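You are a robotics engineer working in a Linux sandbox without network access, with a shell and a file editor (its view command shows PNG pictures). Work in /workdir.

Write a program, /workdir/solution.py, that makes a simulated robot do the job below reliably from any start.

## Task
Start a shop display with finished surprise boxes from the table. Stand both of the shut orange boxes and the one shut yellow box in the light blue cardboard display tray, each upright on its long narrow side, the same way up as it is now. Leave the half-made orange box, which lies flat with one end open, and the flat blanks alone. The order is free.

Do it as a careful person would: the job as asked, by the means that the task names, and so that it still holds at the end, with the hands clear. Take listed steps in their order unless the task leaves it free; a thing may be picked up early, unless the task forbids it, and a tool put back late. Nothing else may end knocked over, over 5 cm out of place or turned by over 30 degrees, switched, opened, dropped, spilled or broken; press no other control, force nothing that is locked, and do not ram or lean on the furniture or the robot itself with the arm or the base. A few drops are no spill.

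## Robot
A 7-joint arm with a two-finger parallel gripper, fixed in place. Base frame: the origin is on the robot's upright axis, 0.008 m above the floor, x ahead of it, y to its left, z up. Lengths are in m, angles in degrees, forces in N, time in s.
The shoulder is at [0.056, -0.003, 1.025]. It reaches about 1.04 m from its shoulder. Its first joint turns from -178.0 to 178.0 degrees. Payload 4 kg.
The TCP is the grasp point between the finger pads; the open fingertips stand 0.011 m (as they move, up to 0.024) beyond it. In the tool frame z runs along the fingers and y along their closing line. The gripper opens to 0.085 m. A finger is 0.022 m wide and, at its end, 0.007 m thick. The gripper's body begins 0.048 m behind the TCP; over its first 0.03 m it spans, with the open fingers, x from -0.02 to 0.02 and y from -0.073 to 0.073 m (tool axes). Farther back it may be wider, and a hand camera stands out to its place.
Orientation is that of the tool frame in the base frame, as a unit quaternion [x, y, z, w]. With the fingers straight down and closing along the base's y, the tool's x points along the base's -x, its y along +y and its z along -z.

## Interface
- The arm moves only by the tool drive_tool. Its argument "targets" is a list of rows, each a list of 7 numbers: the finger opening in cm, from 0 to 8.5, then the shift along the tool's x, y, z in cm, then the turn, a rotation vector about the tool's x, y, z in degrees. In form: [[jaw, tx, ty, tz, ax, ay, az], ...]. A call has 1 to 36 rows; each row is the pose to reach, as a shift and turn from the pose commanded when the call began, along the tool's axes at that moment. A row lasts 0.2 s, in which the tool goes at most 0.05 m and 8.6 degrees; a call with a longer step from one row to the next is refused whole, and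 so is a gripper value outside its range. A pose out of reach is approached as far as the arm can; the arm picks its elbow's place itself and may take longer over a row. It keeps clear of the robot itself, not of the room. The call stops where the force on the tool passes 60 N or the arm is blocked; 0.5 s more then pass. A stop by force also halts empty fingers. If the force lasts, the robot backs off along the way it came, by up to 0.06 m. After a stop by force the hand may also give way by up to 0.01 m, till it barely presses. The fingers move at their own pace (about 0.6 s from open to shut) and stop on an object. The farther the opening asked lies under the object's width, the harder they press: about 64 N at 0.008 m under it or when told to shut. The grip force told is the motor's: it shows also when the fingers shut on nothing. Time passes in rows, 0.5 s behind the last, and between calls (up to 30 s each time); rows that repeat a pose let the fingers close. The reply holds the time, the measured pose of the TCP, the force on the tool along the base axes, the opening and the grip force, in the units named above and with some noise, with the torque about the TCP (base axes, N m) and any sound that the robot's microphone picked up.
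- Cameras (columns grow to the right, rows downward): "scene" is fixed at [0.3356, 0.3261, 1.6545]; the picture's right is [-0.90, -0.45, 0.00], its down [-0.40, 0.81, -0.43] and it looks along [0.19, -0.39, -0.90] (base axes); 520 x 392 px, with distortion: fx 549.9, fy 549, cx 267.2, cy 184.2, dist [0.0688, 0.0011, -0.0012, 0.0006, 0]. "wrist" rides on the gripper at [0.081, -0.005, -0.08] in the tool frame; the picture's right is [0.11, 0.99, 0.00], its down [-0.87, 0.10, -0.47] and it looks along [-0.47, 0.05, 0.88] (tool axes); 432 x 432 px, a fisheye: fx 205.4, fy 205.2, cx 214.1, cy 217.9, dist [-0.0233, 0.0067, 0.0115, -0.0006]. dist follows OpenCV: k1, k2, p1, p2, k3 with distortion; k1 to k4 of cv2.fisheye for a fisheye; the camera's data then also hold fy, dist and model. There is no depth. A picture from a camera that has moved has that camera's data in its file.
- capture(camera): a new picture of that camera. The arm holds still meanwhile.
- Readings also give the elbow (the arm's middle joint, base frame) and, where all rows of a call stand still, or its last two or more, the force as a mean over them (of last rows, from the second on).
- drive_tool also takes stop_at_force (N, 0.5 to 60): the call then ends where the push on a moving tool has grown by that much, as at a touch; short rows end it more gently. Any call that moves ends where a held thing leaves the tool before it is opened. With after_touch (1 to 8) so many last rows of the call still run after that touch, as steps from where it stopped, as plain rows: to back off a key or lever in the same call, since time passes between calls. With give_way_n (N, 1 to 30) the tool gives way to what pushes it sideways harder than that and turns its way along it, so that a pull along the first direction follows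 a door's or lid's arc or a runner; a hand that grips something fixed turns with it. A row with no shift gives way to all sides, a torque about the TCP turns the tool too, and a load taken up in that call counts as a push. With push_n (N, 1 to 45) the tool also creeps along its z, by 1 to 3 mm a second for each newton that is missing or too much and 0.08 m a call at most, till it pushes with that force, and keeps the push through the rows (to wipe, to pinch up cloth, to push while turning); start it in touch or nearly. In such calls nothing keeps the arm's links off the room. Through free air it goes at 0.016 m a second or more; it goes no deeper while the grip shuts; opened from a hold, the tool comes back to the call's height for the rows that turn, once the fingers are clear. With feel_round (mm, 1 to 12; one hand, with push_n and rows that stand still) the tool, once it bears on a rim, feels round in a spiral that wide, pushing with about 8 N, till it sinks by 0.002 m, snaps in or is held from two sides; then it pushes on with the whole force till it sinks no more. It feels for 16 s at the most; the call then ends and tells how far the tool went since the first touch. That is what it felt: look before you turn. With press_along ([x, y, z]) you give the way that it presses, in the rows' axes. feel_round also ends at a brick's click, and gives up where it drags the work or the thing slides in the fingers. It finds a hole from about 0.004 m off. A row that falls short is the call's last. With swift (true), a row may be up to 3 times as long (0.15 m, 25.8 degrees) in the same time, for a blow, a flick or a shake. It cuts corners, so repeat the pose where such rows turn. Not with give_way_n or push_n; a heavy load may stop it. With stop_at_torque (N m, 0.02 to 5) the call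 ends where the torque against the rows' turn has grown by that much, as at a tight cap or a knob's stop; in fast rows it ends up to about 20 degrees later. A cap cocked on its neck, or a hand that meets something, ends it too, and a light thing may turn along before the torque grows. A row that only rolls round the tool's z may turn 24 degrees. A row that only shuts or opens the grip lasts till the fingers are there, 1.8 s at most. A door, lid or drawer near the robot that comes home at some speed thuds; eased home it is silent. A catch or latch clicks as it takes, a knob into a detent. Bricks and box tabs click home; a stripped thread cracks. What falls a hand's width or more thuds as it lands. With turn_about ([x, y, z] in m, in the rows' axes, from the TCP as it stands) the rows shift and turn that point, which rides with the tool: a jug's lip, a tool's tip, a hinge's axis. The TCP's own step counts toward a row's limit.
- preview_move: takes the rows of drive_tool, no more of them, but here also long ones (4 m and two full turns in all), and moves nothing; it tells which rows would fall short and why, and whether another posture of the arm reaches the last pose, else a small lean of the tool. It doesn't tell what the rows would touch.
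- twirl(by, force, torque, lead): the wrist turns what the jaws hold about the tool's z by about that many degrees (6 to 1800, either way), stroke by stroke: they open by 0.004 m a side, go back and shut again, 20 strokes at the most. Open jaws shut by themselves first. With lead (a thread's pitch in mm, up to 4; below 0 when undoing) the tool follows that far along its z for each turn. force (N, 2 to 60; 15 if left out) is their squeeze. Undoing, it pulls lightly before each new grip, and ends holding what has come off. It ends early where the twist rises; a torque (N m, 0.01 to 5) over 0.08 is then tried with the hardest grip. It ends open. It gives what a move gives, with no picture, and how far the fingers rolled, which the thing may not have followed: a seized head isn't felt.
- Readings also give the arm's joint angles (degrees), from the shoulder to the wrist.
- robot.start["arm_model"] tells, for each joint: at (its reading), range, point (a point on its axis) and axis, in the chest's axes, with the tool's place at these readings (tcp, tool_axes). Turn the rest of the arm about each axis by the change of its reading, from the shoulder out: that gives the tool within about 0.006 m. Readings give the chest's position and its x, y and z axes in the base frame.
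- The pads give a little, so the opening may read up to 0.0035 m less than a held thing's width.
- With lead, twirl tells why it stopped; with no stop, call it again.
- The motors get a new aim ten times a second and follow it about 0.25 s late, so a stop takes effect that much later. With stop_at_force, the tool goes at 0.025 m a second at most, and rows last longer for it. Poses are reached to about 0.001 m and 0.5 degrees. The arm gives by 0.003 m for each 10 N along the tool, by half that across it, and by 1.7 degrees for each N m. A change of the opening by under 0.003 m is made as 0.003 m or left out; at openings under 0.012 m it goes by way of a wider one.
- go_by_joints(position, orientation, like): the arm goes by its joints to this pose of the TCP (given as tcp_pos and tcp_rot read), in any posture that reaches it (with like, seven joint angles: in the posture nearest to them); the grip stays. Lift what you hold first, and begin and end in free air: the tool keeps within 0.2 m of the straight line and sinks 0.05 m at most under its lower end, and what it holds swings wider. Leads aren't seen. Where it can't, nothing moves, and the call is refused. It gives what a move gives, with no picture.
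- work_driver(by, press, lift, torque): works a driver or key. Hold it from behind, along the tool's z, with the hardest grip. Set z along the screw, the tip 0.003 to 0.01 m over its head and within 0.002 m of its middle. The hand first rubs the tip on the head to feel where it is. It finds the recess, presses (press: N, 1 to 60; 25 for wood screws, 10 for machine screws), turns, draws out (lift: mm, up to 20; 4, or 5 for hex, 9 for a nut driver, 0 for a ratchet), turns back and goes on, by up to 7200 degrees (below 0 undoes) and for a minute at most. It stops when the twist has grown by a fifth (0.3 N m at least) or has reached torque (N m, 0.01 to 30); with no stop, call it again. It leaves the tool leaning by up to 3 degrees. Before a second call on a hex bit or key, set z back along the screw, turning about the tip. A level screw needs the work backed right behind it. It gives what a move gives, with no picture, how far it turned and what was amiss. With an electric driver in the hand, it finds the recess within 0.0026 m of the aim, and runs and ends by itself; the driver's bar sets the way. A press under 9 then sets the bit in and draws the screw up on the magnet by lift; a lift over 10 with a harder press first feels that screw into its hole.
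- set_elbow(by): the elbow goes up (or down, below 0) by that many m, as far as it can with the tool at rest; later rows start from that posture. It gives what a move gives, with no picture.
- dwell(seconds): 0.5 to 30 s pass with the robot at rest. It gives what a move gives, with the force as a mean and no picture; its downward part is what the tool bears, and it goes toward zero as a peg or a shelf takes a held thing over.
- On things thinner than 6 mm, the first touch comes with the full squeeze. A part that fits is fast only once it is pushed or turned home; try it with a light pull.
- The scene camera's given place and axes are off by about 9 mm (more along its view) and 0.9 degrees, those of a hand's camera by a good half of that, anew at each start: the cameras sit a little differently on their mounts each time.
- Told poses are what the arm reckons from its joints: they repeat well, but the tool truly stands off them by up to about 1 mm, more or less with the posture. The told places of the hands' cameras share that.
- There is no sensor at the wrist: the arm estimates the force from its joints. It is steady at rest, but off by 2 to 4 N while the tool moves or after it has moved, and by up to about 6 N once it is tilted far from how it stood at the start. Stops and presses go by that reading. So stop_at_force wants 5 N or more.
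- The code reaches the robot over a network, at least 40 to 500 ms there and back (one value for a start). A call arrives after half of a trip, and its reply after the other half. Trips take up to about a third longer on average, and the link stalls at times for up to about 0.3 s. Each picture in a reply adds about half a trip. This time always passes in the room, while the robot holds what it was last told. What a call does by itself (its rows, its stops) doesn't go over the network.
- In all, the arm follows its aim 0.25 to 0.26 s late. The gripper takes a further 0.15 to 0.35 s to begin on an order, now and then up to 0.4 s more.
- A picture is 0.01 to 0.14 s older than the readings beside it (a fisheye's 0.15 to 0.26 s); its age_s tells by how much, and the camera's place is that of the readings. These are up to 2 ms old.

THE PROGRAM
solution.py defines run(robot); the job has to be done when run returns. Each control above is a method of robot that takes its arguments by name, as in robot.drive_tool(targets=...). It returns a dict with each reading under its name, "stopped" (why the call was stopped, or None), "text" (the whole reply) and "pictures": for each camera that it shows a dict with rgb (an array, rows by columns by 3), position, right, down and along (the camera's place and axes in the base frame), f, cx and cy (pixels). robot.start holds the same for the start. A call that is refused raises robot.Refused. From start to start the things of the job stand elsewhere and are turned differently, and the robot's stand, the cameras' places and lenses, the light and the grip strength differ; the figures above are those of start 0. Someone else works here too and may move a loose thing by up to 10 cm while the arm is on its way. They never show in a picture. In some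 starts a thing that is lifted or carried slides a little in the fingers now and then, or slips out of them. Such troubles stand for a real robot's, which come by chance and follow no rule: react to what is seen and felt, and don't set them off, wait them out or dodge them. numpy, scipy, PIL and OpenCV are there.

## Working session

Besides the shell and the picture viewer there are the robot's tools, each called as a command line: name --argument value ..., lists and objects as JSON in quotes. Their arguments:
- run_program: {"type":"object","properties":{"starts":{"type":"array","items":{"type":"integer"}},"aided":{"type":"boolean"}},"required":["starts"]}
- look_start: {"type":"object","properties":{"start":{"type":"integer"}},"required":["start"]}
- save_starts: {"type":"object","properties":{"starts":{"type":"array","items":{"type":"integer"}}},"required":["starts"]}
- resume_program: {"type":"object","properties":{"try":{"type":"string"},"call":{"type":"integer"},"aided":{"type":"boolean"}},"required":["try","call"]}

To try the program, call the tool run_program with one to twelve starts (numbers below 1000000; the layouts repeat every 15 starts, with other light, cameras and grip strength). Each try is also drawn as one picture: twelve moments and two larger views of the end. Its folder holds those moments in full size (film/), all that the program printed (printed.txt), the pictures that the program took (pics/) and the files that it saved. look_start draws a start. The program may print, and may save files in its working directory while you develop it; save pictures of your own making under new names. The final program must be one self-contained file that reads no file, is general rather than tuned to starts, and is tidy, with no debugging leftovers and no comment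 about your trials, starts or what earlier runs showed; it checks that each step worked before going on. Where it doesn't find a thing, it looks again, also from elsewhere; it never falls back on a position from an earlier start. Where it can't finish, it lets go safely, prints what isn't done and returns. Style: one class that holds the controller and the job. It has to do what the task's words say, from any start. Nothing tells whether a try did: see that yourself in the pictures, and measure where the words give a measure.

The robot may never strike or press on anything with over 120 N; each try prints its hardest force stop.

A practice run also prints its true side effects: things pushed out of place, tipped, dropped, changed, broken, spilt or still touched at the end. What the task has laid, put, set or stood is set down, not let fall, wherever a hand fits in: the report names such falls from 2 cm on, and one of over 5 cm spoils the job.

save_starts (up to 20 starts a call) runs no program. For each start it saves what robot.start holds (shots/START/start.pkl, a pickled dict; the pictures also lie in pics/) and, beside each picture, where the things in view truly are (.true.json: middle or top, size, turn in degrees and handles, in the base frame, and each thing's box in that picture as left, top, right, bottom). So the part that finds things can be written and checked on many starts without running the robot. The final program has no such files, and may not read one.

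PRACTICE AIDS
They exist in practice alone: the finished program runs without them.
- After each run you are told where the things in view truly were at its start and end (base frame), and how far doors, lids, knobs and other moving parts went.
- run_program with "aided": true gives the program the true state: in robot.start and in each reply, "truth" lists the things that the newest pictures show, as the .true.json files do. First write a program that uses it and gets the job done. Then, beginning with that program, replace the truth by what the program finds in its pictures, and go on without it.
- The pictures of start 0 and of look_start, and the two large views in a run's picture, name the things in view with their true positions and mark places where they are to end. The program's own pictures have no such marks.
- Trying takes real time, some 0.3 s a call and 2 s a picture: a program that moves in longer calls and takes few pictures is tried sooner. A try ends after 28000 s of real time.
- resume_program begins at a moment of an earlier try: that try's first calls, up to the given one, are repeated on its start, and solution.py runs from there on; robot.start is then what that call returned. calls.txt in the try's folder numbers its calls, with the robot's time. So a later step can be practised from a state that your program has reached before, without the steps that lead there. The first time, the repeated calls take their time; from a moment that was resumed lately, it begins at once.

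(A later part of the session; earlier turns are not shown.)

```bash
cd /workdir && cat main.py
```

```text
"""Stand the three shut orange and yellow surprise boxes upright in the display tray.

Lengths are in m, angles in degrees and forces in N, all in the robot's base frame.
"""
import itertools
from types import SimpleNamespace

import cv2
import numpy as np
from scipy import ndimage
from scipy.optimize import least_squares
from scipy.spatial.transform import Rotation

BOXES = 3
LENGTH, HEIGHT, THICK = 0.088, 0.064, 0.020     # a box standing on its long narrow side
TRAY_WIDTH = 0.142                              # first guess; the width is measured
TRAY_DEPTH, TRAY_WALL, TRAY_HEADER = 0.95, 0.355, 0.77      # as shares of the width
CARD = 0.003                                    # thickness of the tray's walls
TABLE_GUESS = 0.75                              # only aims the first pictures

TIP = 0.023                                     # fingertips beyond the TCP, nearly shut
FINGER_WIDTH = 0.022
GRIPS = ((0.025, 0.0145), (0.015, 0.0075))      # depth of a grip, finger thickness within it
SQUEEZE = (4.0, 9.0)                            # holds a carton without crushing it
STIFFNESS = 4000.0                              # squeeze per m of opening under the width
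LOOK_HEIGHT = 0.19                              # TCP over the table for overview pictures

UP = np.array([0.0, 0.0, 1.0])
FINGERS_DOWN = Rotation.from_quat([0, 1, 0, 0])


# ---------------------------------------------------------------- geometry

def wrap(angle, period=360):
    return (angle + period / 2) % period - period / 2


def heading(yaw, pitch=0.0):
    return Rotation.from_euler('ZY', [yaw, pitch], degrees=True).as_matrix()


def plane(centre, half, cell, z):
    """A level grid of points; rows run along x and columns along y."""
    x, y = np.meshgrid(*(c + np.arange(-h, h, cell) for c, h in zip(centre, half)), indexing='ij')
    return np.stack([x, y, np.full_like(x, z)], -1)


def outline(centre, axes, length, width):
    """Marks on a rectangle's sides (+x, +y, -y, -x): point, way out and way along the side."""
    u, v = axes[:, 0], axes[:, 1]
    marks = np.empty((4, 12, 3, 3))
    sides = (u, length, v, width), (v, width, u, length), (-v, width, u, length), (-u, length, v, width)
    for side, (out, across, along, span) in zip(marks, sides):
        side[:, 0] = centre + out * across / 2 + np.outer(np.linspace(-0.38, 0.38, 12), along * span)
        side[:, 1], side[:, 2] = out, along
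    return marks


def distance_to(points, centre, yaw, length, width):
    """Level distance of points from a rectangle's edge, below 0 inside it."""
    over = abs((points - centre) @ heading(yaw))[..., :2] - (length / 2, width / 2)
    return np.linalg.norm(np.maximum(over, 0), axis=-1) + np.minimum(over.max(-1), 0)


def distance_to_tray(points, tray):
    return distance_to(points, tray.centre, tray.yaw, TRAY_DEPTH * tray.width, tray.width)


def distance_to_header(points, tray):
    middle = tray.centre + heading(tray.yaw)[:, 0] * TRAY_DEPTH * tray.width / 2
    return distance_to(points, middle, tray.yaw, CARD, tray.width)


# ---------------------------------------------------------------- cameras

def make_view(picture):
    """A picture with its lens, its camera's pose and a mask of the pixels that show the room."""
    rgb = np.asarray(picture['rgb'], np.float32)
    position = np.asarray(picture['position'], float)
    axes = Rotation.from_matrix(np.column_stack([picture[k] for k in ('right', 'down', 'along')])).as_matrix()
    lens = np.array([[picture['f'], 0, picture['cx']],
                     [0, picture.get('fy', picture['f']), picture['cy']], [0, 0, 1.0]])
    return SimpleNamespace(rgb=rgb, lens=lens, dist=np.asarray(picture.get('dist', np.zeros(5)), float),
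                           fisheye=picture.get('model') == 'fisheye', told=(position, axes),
                           position=position, axes=axes, clear=np.ones(rgb.shape[:2], np.float32))


def mounted(view, mount):
    """The camera's told pose, corrected by a shift and a turn in its own axes."""
    position, axes = view.told
    return position + axes @ mount[:3], axes @ Rotation.from_rotvec(mount[3:]).as_matrix()


def mount_on_hand(view, mount):
    """Correct a wrist view's pose, and mask the gripper and the dark rim of the lens."""
    view.position, view.axes = mounted(view, mount)
    rows, columns = view.clear.shape
    pixels = np.mgrid[:rows, :columns][::-1].reshape(2, 1, -1).T.astype(float, order='C')
    undistort = cv2.fisheye.undistortPoints if view.fisheye else cv2.undistortPoints
    flat = undistort(pixels, view.lens, view.dist).reshape(-1, 2)
    clear = np.hypot(*flat.T) < np.tan(np.radians(63))
    eye = (view.position - view.tcp) @ view.tool
    rays = np.column_stack([flat, np.ones(len(flat))]) @ view.axes.T @ view.tool
    rays[:, 0] = np.minimum(rays[:, 0], -1e-6)
    for x, tip in (-0.014, 0.029), (0, 0.029), (0.014, 0.029), (0.022, -0.012):
        _, y, z = (eye + rays * (x - eye[0]) / rays[:, :1]).T
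        aside = abs(y) - view.opening / 2
        clear &= ~((z < tip) & (aside < 0.015 + 1.4 * np.clip(-z, 0, 0.03)) & ((aside > -0.003) | (z < -0.04)))
    view.clear = clear.reshape(rows, columns).astype(np.float32)


def project(view, points):
    local = (points - view.position) @ view.axes
    depth = np.maximum(local[..., 2], 1e-3)
    x, y = local[..., 0] / depth, local[..., 1] / depth
    r2, k = x * x + y * y, view.dist
    if view.fisheye:
        angle = np.arctan(np.sqrt(r2))
        gain = angle * np.polyval([*k[::-1], 1], angle ** 2) / np.sqrt(r2 + 1e-18)
        x, y = x * gain, y * gain
    else:
        gain = np.polyval([k[4], k[1], k[0], 1], np.minimum(r2, 1))
        x, y = (x * gain + 2 * k[2] * x * y + k[3] * (r2 + 2 * x * x),
                y * gain + 2 * k[3] * x * y + k[2] * (r2 + 2 * y * y))
    return np.stack([x, y], -1) * np.diag(view.lens)[:2] + view.lens[:2, 2]


def sample(view, points):
    """Colours at a grid of points, and which of them are in sight."""
    pixels = project(view, points).astype(np.float32)
    return (cv2.remap(view.rgb, pixels, None, cv2.INTER_LINEAR),
            cv2.remap(view.clear, pixels, None, cv2.INTER_LINEAR) > 0.99)


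def brightness(rgb):
    return rgb @ np.float32([0.45, 0.35, 0.2]) / 255


def coolness(rgb):
    return (rgb[..., 2] - rgb[..., 0]) / (rgb[..., 2] + rgb[..., 0] + 20)


def redness(rgb):
    return (rgb[..., 0] - rgb[..., 1]) / (rgb[..., 0] + rgb[..., 1] + 20)


def landmarks(view, grid):
    """Distinct spots of a view that is laid flat on the grid, with those on bare wood flagged."""
    rgb, seen = sample(view, grid)
    seen &= np.linalg.norm(grid - view.position, axis=-1) < 1.7 * (view.position[2] - grid[0, 0, 2])
    keys, codes = cv2.SIFT_create(4000, contrastThreshold=0.012).detectAndCompute(
        np.uint8(255 * brightness(rgb)), cv2.erode(np.uint8(seen), np.ones((9, 9))))
    cells = np.reshape([key.pt[::-1] for key in keys], (-1, 2)) - 0.25
    spots = grid[0, 0] + np.pad(cells, ((0, 0), (0, 1))) * (grid[1, 1] - grid[0, 0])
    wood = cv2.erode(cv2.blur(redness(rgb), (3, 3)), np.ones((15, 15)))[tuple(cells.astype(int).T)]
    return SimpleNamespace(spots=spots, codes=codes, rays=(spots - view.position) @ view.axes,
                           wood=wood > min(0.03, np.percentile(np.r_[wood, 0], 75)))


def calibrate(views, centre):
    """The wrist camera's mounting error and the table's height, from spots that views share."""
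    grid = plane(centre, (0.25, 0.35), 0.001, centre[2])
    marks = [landmarks(view, grid) for view in views]
    matches = []
    for (i, a), (j, b) in itertools.combinations(enumerate(marks), 2):
        if min(len(a.spots), len(b.spots)) < 2:
            continue
        for best, second in cv2.BFMatcher().knnMatch(a.codes, b.codes, 2):
            m, n = best.queryIdx, best.trainIdx
            if best.distance < 0.75 * second.distance and np.linalg.norm(a.spots[m] - b.spots[n]) < 0.06:
                matches.append(((i, j), (a.rays[m], b.rays[n]), a.wood[m] and b.wood[n]))
    if len(matches) < 200:
        return None
    pairs, rays, wood = map(np.array, zip(*matches))
    rays /= np.linalg.norm(rays, axis=-1, keepdims=True)

    def meet(mount):
        eyes, axes = map(np.array, zip(*(mounted(view, mount) for view in views)))
        a, b = np.einsum('nkij,nkj->kni', axes[pairs], rays)
        base, normal = eyes[pairs[:, 1]] - eyes[pairs[:, 0]], np.cross(a, b)
        sine = np.linalg.norm(normal, axis=1)
        reach = (np.cross(base, b) * normal).sum(1) / sine ** 2
        return (base * normal).sum(1) / sine, eyes[pairs[:, 0], 2] + reach * a[:, 2], sine

    mount = np.zeros(6)
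    for scale in 0.003, 0.0005:
        mount = least_squares(lambda m: np.r_[meet(m)[0], 0.05 * m], mount,
                              loss='cauchy', f_scale=scale, x_scale=0.01).x
    miss, height, sine = meet(mount)
    on_table = wood & (abs(miss) < 0.0015) & (sine > 0.25)
    if on_table.sum() < 25 or np.median(abs(miss)) > 0.001:
        return None
    return mount, np.median(height[on_table])


# ---------------------------------------------------------------- finding things

def mosaic(views, grid, feature, rise=0.0):
    """A feature of the colours on a grid, as a mean over views; with rise, its least at two heights."""
    total, weight = np.zeros((2, *grid.shape[:2]), np.float32)
    for view in views:
        rgb, seen = sample(view, grid)
        value = feature(rgb)
        if rise:
            rgb, seen_above = sample(view, grid + rise * UP)
            value, seen = np.minimum(value, feature(rgb)), seen & seen_above
        rays = grid - view.position
        share = seen * (rays[..., 2] ** 2 / (rays ** 2).sum(-1)) ** 2
        total += share * value
        weight += share
    return total / (weight + 1e-9), weight > 0


def find_rectangles(image, seen, grid, size, band, step, least, sides=4):
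    """Centres and yaws, best first, of rectangles that are lighter than their surroundings."""
    cell = grid[1, 0, 0] - grid[0, 0, 0]
    half, band = np.array(size) / cell / 2, int(band / cell) | 1
    shape, canvas = image.shape[::-1], (int(np.hypot(*image.shape)),) * 2
    best, best_yaw = np.zeros((2, *image.shape), np.float32)
    for yaw in range(0, 180, step):
        turn = cv2.getRotationMatrix2D((shape[0] / 2, shape[1] / 2), -yaw, 1)
        turn[:, 2] += np.subtract(canvas, shape) / 2
        low = cv2.warpAffine(image * seen, turn, canvas)
        high = cv2.warpAffine(np.where(seen, image, 1), turn, canvas, borderValue=1)
        edges = []
        for across, along in (0, 1), (1, 0):
            parts = (-0.5, 0.5) if size[along] > 0.04 else (0,)
            kernel = np.roll([int(1.7 * half[along] / len(parts)) | 1, band], across)
            inner, outer = cv2.blur(low, kernel), cv2.blur(high, kernel)
            for sign in -1, 1:
                drop = (np.roll(inner, sign * round(half[across] - band / 2 - 0.5), across)
                        - np.roll(outer, sign * round(half[across] + band / 2), across))
                edges.append(np.min([np.roll(drop, round(p * half[along]), along) for p in parts], 0))
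        edges = np.sort(np.maximum(edges, 0), axis=0)[-sides:]
        score = cv2.warpAffine(np.sqrt(edges[0] * edges.mean(0)), cv2.invertAffineTransform(turn), shape)
        best_yaw[score > best] = yaw
        best = np.maximum(best, score)
    peaks = np.argwhere((best == ndimage.maximum_filter(best, int(size[1] / cell))) & (best > least))
    return [(grid[p], float(best_yaw[p])) for p in sorted(map(tuple, peaks), key=lambda p: -best[p])]


def fit_edges(views, feature, model, guess, spread, reaches, contrast, tolerance):
    """Fit a model's outline to places where the feature drops outward.

    Returns the parameters and, for each side, the share of its marks that lie on such a drop
    (nan where the side is out of sight).
    """
    guess = params = np.array(guess, float)
    eyes = np.array([view.position for view in views])[:, None, None]
    for reach in reaches:
        marks = model(params)
        marks = np.broadcast_to(marks, (len(views), *marks.shape[-4:]))
        steps, rim = np.arange(-reach - 0.002, reach + 0.0021, 0.00025), 8
        planes, used, shown = [], [], []
        for view, own in zip(views, marks):
            points, outward, along = own.reshape(-1, 3, 3).transpose(1, 0, 2)
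            rgb, seen = sample(view, points[:, None] + steps[:, None] * outward[:, None])
            profile, rows = feature(rgb), np.arange(len(points))
            drop = -ndimage.gaussian_filter1d(profile, 2.5, order=1) * (1 - 0.3 * (steps / reach) ** 2)
            at = rim + np.argmax(drop[:, rim:-rim], axis=1)
            normal = np.cross(points + steps[at, None] * outward - view.position, along)
            planes.append(normal / np.linalg.norm(normal, axis=1, keepdims=True))
            shown.append(seen.all(1) & (abs((planes[-1] * outward).sum(1)) > 0.4))
            used.append(shown[-1] & (profile[rows, at - rim] - profile[rows, at + rim] > contrast))
        planes = np.reshape(planes, marks.shape[:4])
        used, shown = np.reshape([used, shown], (2, *marks.shape[:3]))

        def misses(p):
            return ((model(p)[..., 0, :] - eyes) * planes).sum(-1)

        params = least_squares(lambda p: np.r_[misses(p)[used], 0.0005 * (p - guess) / spread], params,
                               loss='cauchy', f_scale=reach / 3, x_scale=spread, max_nfev=12).x
    hits, shown = (used & (abs(misses(params)) < tolerance)).sum((0, 2)), shown.sum((0, 2))
    return params, np.where(shown > 3, hits / np.maximum(shown, 1), np.nan)


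def borne_out(support, least):
    """Whether all sides but one were in sight, and those lie on edges in the pictures."""
    return np.isnan(support).sum() <= 1 and np.nanmin(support) > least


def fit_box(views, top, yaw):
    """Fit a standing box to its pale top; it is wanted if its sides are orange or yellow."""
    def model(p):
        return outline(p[:3], heading(p[3]), LENGTH + p[4], THICK + p[5])

    spread = [0.01, 0.01, 0.002 if len(views) > 2 else 1e-5, 10, 0.001, 0.001]
    p, support = fit_edges(views, brightness, model, [*top, yaw, 0, 0], spread, (0.004, 0.002), 0.07, 0.0012)
    points, outward, _ = model(p).reshape(-1, 3, 3).transpose(1, 0, 2)
    shades = []
    for view in views:
        rays = view.position - points
        facing = (rays * outward).sum(1) > 0.2 * np.linalg.norm(rays, axis=1)
        rgb, seen = sample(view, points[:, None] - np.outer([0.006, 0.010, 0.014], UP))
        shades.extend(coolness(rgb)[seen & facing[:, None]])
    shade = np.median(shades or [1])
    sure = borne_out(support, 0.45) and np.nanmean(support) > 0.78
    return SimpleNamespace(top=p[:3], yaw=p[3], sure=sure, wanted=sure and shade < 0, support=support, shade=shade)


def find_boxes(views, centre):
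    """All boxes that stand on a long narrow side around a place on the table."""
    grid = plane(centre, (0.24, 0.36), 0.0015, centre[2] + HEIGHT)
< truncated lines 305-402 >
... np.r_[self.position, self.yaw, self.pitch], np.r_[position, yaw, pitch]
        count = max(np.linalg.norm((end - start)[:3]) / step, np.linalg.norm((end - start)[3:]) / turn)
        return np.linspace(start, end, int(count) + 2)[1:]

    def rows(self, poses):
        back = self.tool.inv()
        turns = back * Rotation.from_euler('ZY', poses[:, 3:], degrees=True) * FINGERS_DOWN
        return np.column_stack([np.full(len(poses), 100 * self.jaws), 100 * back.apply(poses[:, :3] - self.position),
                                turns.as_rotvec(degrees=True)]).tolist()

    def move(self, position, yaw, pitch=0.0, step=0.035, **limits):
        """Go straight to a pose; tells whether the tool got there."""
        poses = self.path(position, yaw, pitch, step)
        for part in np.array_split(poses, int(np.ceil(len(poses) / 22))):
            self.note(self.robot.drive_tool(targets=self.rows(part), **limits))
            short = np.linalg.norm(self.position - part[-1, :3]) > 0.005
            if self.state['stopped'] or short or np.hypot(*(part[-1, 3:] - (self.yaw, self.pitch))) > 3:
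                return False
        return True

    def rise(self, height, step=0.02):
        """Go straight up, if the TCP is lower than this over the table."""
        z = self.table + height
        return self.position[2] > z - 0.004 or self.move(np.r_[self.position[:2], z], self.yaw, self.pitch, step)

    def sink(self, position, yaw, pitch, step, force):
        """Go down to a pose unless something is in the way; a stop with no lasting push is passed over."""
        resting = self.state['ft_force'][2]
        for _ in range(3):
            if self.move(position, yaw, pitch, step, stop_at_force=force):
                return True
            if self.state['ft_force'][2] > resting + 2 or 'left the tool' in self.state['text']:
                break
        return False

    def reachable(self, position, yaw, pitch):
        reply = self.robot.preview_move(targets=self.rows(self.path(position, yaw, pitch, 0.05, 20)))
        return 'short' not in reply['text']

    def wrist_angle(self, position, yaw):
        """Roughly what the last joint will read at a pose."""
        swing = np.degrees(np.arctan2(position[1], position[0]) - np.arctan2(self.position[1], self.position[0]))
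        return self.state['joint angles'][6] + yaw - self.yaw - swing

    def travel(self, position, yaw, pitch=0.0, period=360, step=0.035):
        """Go to a pose by the least turn that the wrist allows; returns the yaw taken, or None."""
        nearest = self.yaw + wrap(yaw - self.yaw, period)
        choices = [a for a in nearest + period * np.arange(-2, 3) if abs(self.wrist_angle(position, a)) < 215]
        for choice in sorted(choices, key=lambda a: abs(a - self.yaw)):
            if self.reachable(position, choice, pitch) and self.move(position, choice, pitch, step):
                return choice
            if self.state['stopped']:
                break
        return None

    def set_jaws(self, opening):
        self.jaws = opening
        self.note(self.robot.drive_tool(targets=[[100 * opening, 0, 0, 0, 0, 0, 0]] * 3))

    def holding(self):
        return self.state['gripper_force'] > 0.8

    def grip(self, width):
        """Close on a carton until the squeeze is enough to hold it and too little to crush it."""
        opening = width - 0.0015
        for _ in range(5):
            self.set_jaws(opening)
            force = self.state['gripper_force']
            if SQUEEZE[0] <= force <= SQUEEZE[1] and not self.state['stopped']:
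                return True
            opening -= np.clip((np.mean(SQUEEZE) - force) / STIFFNESS, -0.001, 0.0006)
            self.set_jaws(width + 0.005)
        return False

    # ---- looking

    def look(self):
        """A wrist view, taken once the arm has come to rest."""
        self.note(self.robot.dwell(seconds=0.6))
        view = make_view(self.robot.capture(camera='wrist')['pictures']['wrist'])
        view.tcp, view.tool, view.opening = self.position, self.tool.as_matrix(), self.state['opening']
        mount_on_hand(view, self.mount)
        return view

    def look_down_on(self, spot, turn=20, pitch=0.0, height=LOOK_HEIGHT):
        """A view from over a spot, with the hand turned away from the wrist's nearer stop."""
        bearing = np.degrees(np.arctan2(spot[1], spot[0]))
        middle = self.yaw - self.wrist_angle(spot, self.yaw)
        side = np.copysign(1, self.yaw - middle)
        yaw = middle + wrap(bearing + 180 - middle) + side * (180 - turn)
        position = np.r_[spot[:2], self.table + height] + heading(yaw)[:, 0] * 0.07
        for _ in range(5):
            if self.reachable(position, yaw, pitch):
                break
            position -= heading(bearing)[:, 0] * 0.03
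        self.move(position, yaw, pitch)
        return self.look()

    def spot_tray(self):
        """The tray's rough place, from the scene camera; the arm moves out of its way if need be."""
        ahead = np.array([0.62, 0.0, self.table])
        tray = find_tray([make_view(self.robot.start['pictures']['scene'])], ahead, (0.33, 0.5))
        for side in 0.25, -0.25, 0.0:
            if tray is None:
                wrist = self.look_down_on([0.45, side], height=0.3)
                scene = make_view(self.robot.capture(camera='scene')['pictures']['scene'])
                tray = find_tray([scene], ahead, (0.33, 0.5)) or find_tray([wrist], ahead, (0.33, 0.5))
        return None if tray is None else tray.centre

    def survey(self):
        """Look from several sides to find the camera's true seat, the table's height, tray and boxes."""
        centre = self.spot_tray()
        if centre is None:
            return False
        stations = ((-0.10, -0.10, 20, 0, 0.21), (-0.10, 0.10, 20, 0, 0.19), (-0.07, 0.12, 90, 25, 0.17),
                    (-0.07, -0.06, 90, -20, 0.21), (-0.07, -0.03, 150, 20, 0.17), (-0.06, 0.12, 150, 0, 0.19))
        for lift in 0.0, 0.03, 0.06:
            views = [self.look_down_on(centre + (x, y, 0), turn, pitch, height + lift)
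                     for x, y, turn, pitch, height in stations]
            found = calibrate(views, centre)
            if found is None:
                continue
            self.mount, self.table = found
            centre[2] = self.table
            for view in views:
                mount_on_hand(view, self.mount)
            self.tray = find_tray(views, centre, (0.25, 0.35))
            if self.tray is not None and self.tray.sure:
                self.boxes = find_boxes(views, self.tray.centre)
                return True
        return False

    def wanted(self):
        return [box for box in self.boxes if box.wanted]

    def scan(self):
        """Find the tray and the boxes anew, from more places if some are missing."""
        self.rise(LOOK_HEIGHT - 0.03)
        self.jaws = 0.085
        centre = self.tray.centre
        near = [centre + (-0.04, -0.05, 0), centre + (-0.04, 0.05, 0)]
        for box in self.wanted():
            if min(np.linalg.norm((box.top - spot)[:2]) for spot in near) > 0.07:
                near.append(box.top)
        wide = [centre + (x, y, 0) for x, y in ((-0.02, 0.18), (-0.14, 0.12), (-0.14, -0.04), (-0.06, -0.16))]
        for spots in near, near + wide:
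            views = [self.look_down_on(spot) for spot in spots]
            tray = follow_tray(views, self.tray)
            self.tray = tray or self.tray
            self.boxes = find_boxes(views, self.tray.centre)
            if tray is not None and len(self.wanted()) == BOXES:
                break
        self.filled &= {self.slot_of(box) for box in self.wanted()}
        return tray is not None

    # ---- planning

    def slot_place(self, slot):
        """Where the top of a box belongs in slot -1, 0 or 1, with room for a finger on either side."""
        inside = self.tray.width - 2 * CARD
        pitch = THICK + (inside - BOXES * THICK) / 4 + 0.003
        return self.tray.centre + heading(self.tray.yaw) @ [0, slot * pitch, HEIGHT + CARD / 2]

    def slot_of(self, box):
        for slot in -1, 0, 1:
            off = (box.top - self.slot_place(slot)) @ heading(self.tray.yaw)
            if (abs(off) < (0.022, 0.009, 0.006)).all() and abs(wrap(box.yaw - self.tray.yaw, 180)) < 12:
                return slot
        return None

    def clearance(self, points, box):
        """Level distance of points from the tray's walls and from all boxes but this one."""
        gaps = [distance_to(points, other.top, other.yaw, LENGTH, THICK) for other in self.boxes if other is not box]
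        return np.min([abs(distance_to_tray(points, self.tray) + CARD / 2) + CARD, *gaps], axis=0)

    def plan_grip(self, box):
        """Where along a box, how deep and how wide to grip, so that the fingers miss its neighbours."""
        axes, grips = heading(box.yaw), []
        out = np.arange(0.001, 0.031, 0.0005)
        x, y = np.meshgrid(np.linspace(-1, 1, 11) * (FINGER_WIDTH / 2 + 0.003), THICK / 2 + out)
        lanes = np.stack([np.hstack([x, x]), np.hstack([y, -y])], -1) @ axes[:, :2].T
        for shift in np.arange(-0.027, 0.028, 0.003):
            top = box.top + shift * axes[:, 0]
            room = out[self.clearance(top + lanes, box).min(1) < 0].min(initial=out[-1])
            for depth, finger in GRIPS:
                play = (room - finger) / 2
                merit = min(play, 0.005) - 0.06 * abs(shift) + 0.22 * depth
                grips.append(SimpleNamespace(box=box, shift=shift, depth=depth, merit=round(merit, 4),
                                             opening=THICK + 0.0005 + 2 * np.clip(play, 0.0025, 0.007)))
        return max(grips, key=lambda grip: grip.merit)

    def choose_slot(self, box):
        """A free slot for this box; the farthest first, so that no box is carried over another."""
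        def merit(slot):
            place = self.slot_place(slot)
            rim = outline(place, heading(self.tray.yaw), LENGTH, THICK)[..., 0, :]
            return min(self.clearance(rim, box).min(), 0.011), np.linalg.norm(place - box.top)

        slot = max({-1, 0, 1} - self.filled, key=merit)
        return slot if merit(slot)[0] > 0.006 else None

    def choose_lean(self, slot):
        """How far the hand has to lean outward to reach over a slot."""
        joints = np.array(self.robot.start['arm_model']['point'])
        arm = np.linalg.norm(joints[3] - joints[1]) + np.linalg.norm(joints[5] - joints[3])
        hand = np.linalg.norm(joints[5] - self.robot.start['arm_model']['tcp'])
        over = self.slot_place(slot) + (HEIGHT + 0.025) * UP - joints[1] - self.state['chest position']
        for lean in 0, -8, -16:
            if np.linalg.norm(over + hand * heading(self.tray.yaw, lean)[:, 2]) < arm - 0.015:
                return lean
        return -24

    # ---- handling

    def pick(self, grip, lean):
        """Take a box by its faces. Returns where its top's middle is from the TCP, in the box's axes."""
        box = grip.box
        hold = np.array([-grip.shift, 0, grip.depth]) - TIP * heading(0, lean)[:, 2]
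        self.jaws = grip.opening
        yaw = self.travel(box.top + 0.09 * UP, box.yaw, lean, period=180)
        if yaw is None:
            return None
        if abs(wrap(yaw - box.yaw)) > 90:
            hold[0] += 2 * grip.shift
        top = box.top
        for _ in range(3):
            if not self.move(top - heading(yaw) @ hold + (grip.depth + 0.014) * UP, yaw, lean, 0.015):
                return None
            now = fit_box([self.look()], top, yaw)
            if not now.sure:
                return None
            aimed = np.linalg.norm(now.top - top) < 0.002 and abs(now.yaw - yaw) < 2
            top, yaw = now.top, now.yaw
            if aimed:
                break
        if not (self.sink(top - heading(yaw) @ hold, yaw, lean, 0.004, 7) and self.grip(THICK)):
            return None
        return (top - self.position) @ heading(yaw) * (1, 0, 1)

    def carry(self, top, yaw, hold, period=360):
        """Lift the held box clear of all on its way and bring it over a place; returns the yaw taken."""
        goal = top - heading(yaw) @ hold
        by_header = distance_to_header(np.linspace(self.position, goal, 30), self.tray).min() < 0.03
        height = (TRAY_HEADER * self.tray.width if by_header else HEIGHT) + 0.016 + HEIGHT - hold[2]
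        lean = self.pitch
        if not (self.rise(height, 0.01) and self.holding()):
            return None
        return self.travel(np.r_[goal[:2], self.table + height], yaw, lean, period, 0.018)

    def set_down(self, top, yaw, lean, hold):
        """Lower the held box until it stands, and only then let go."""
        goal = top - heading(yaw) @ hold
        if self.sink(goal + 0.008 * UP, yaw, lean, 0.005, 6):
            self.sink(goal - 0.002 * UP, yaw, lean, 0.001, 5)
        if not self.holding() or self.position[2] > goal[2] + 0.02:
            return False
        self.set_jaws(THICK + 0.006)
        self.rise(self.position[2] - self.table + 0.035, 0.006)
        return True

    def place(self, slot, lean, hold):
        """Stand the held box in a slot, after a look at whether the tray is still where it was."""
        for _ in range(4):
            yaw = self.carry(self.slot_place(slot), self.tray.yaw, hold)
            if not self.holding():
                return False
            if yaw is None:
                continue
            views = [self.look()]
            tray = follow_tray(views, self.tray)
            if tray is self.tray:
                return self.holding() and self.set_down(self.slot_place(slot), yaw, lean, hold)
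            self.rise(0.2)
            views = [self.look_down_on(self.tray.centre + (-0.05, y, 0), pitch=lean, height=0.21) for y in (-0.06, 0.06)]
            self.tray = follow_tray(views, self.tray) or self.tray
        return False

    def transfer(self, grip, slot):
        """Move one box into a slot; if that fails, stand it back where it came from."""
        lean = self.choose_lean(slot)
        hold = self.pick(grip, lean)
        if hold is None:
            return
        if self.place(slot, lean, hold):
            self.filled.add(slot)

    def run(self):
        if not self.survey():
            print('Not done: the display tray was not found, so no box was moved.')
            return
        for _ in range(4 * BOXES):
            grips = [self.plan_grip(box) for box in self.wanted() if self.slot_of(box) not in self.filled]
            if len(self.filled) == BOXES:
                break
            grips.sort(key=lambda g: (-g.merit, distance_to_tray(g.box.top, self.tray)))
            for grip in grips:
                slot = self.choose_slot(grip.box)
                if slot is not None:
                    self.transfer(grip, slot)
                    break
            self.scan()
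        print(f'{len(self.filled)} of {BOXES} boxes stand in the tray.')


def run(robot):
    DisplayJob(robot).run()
```

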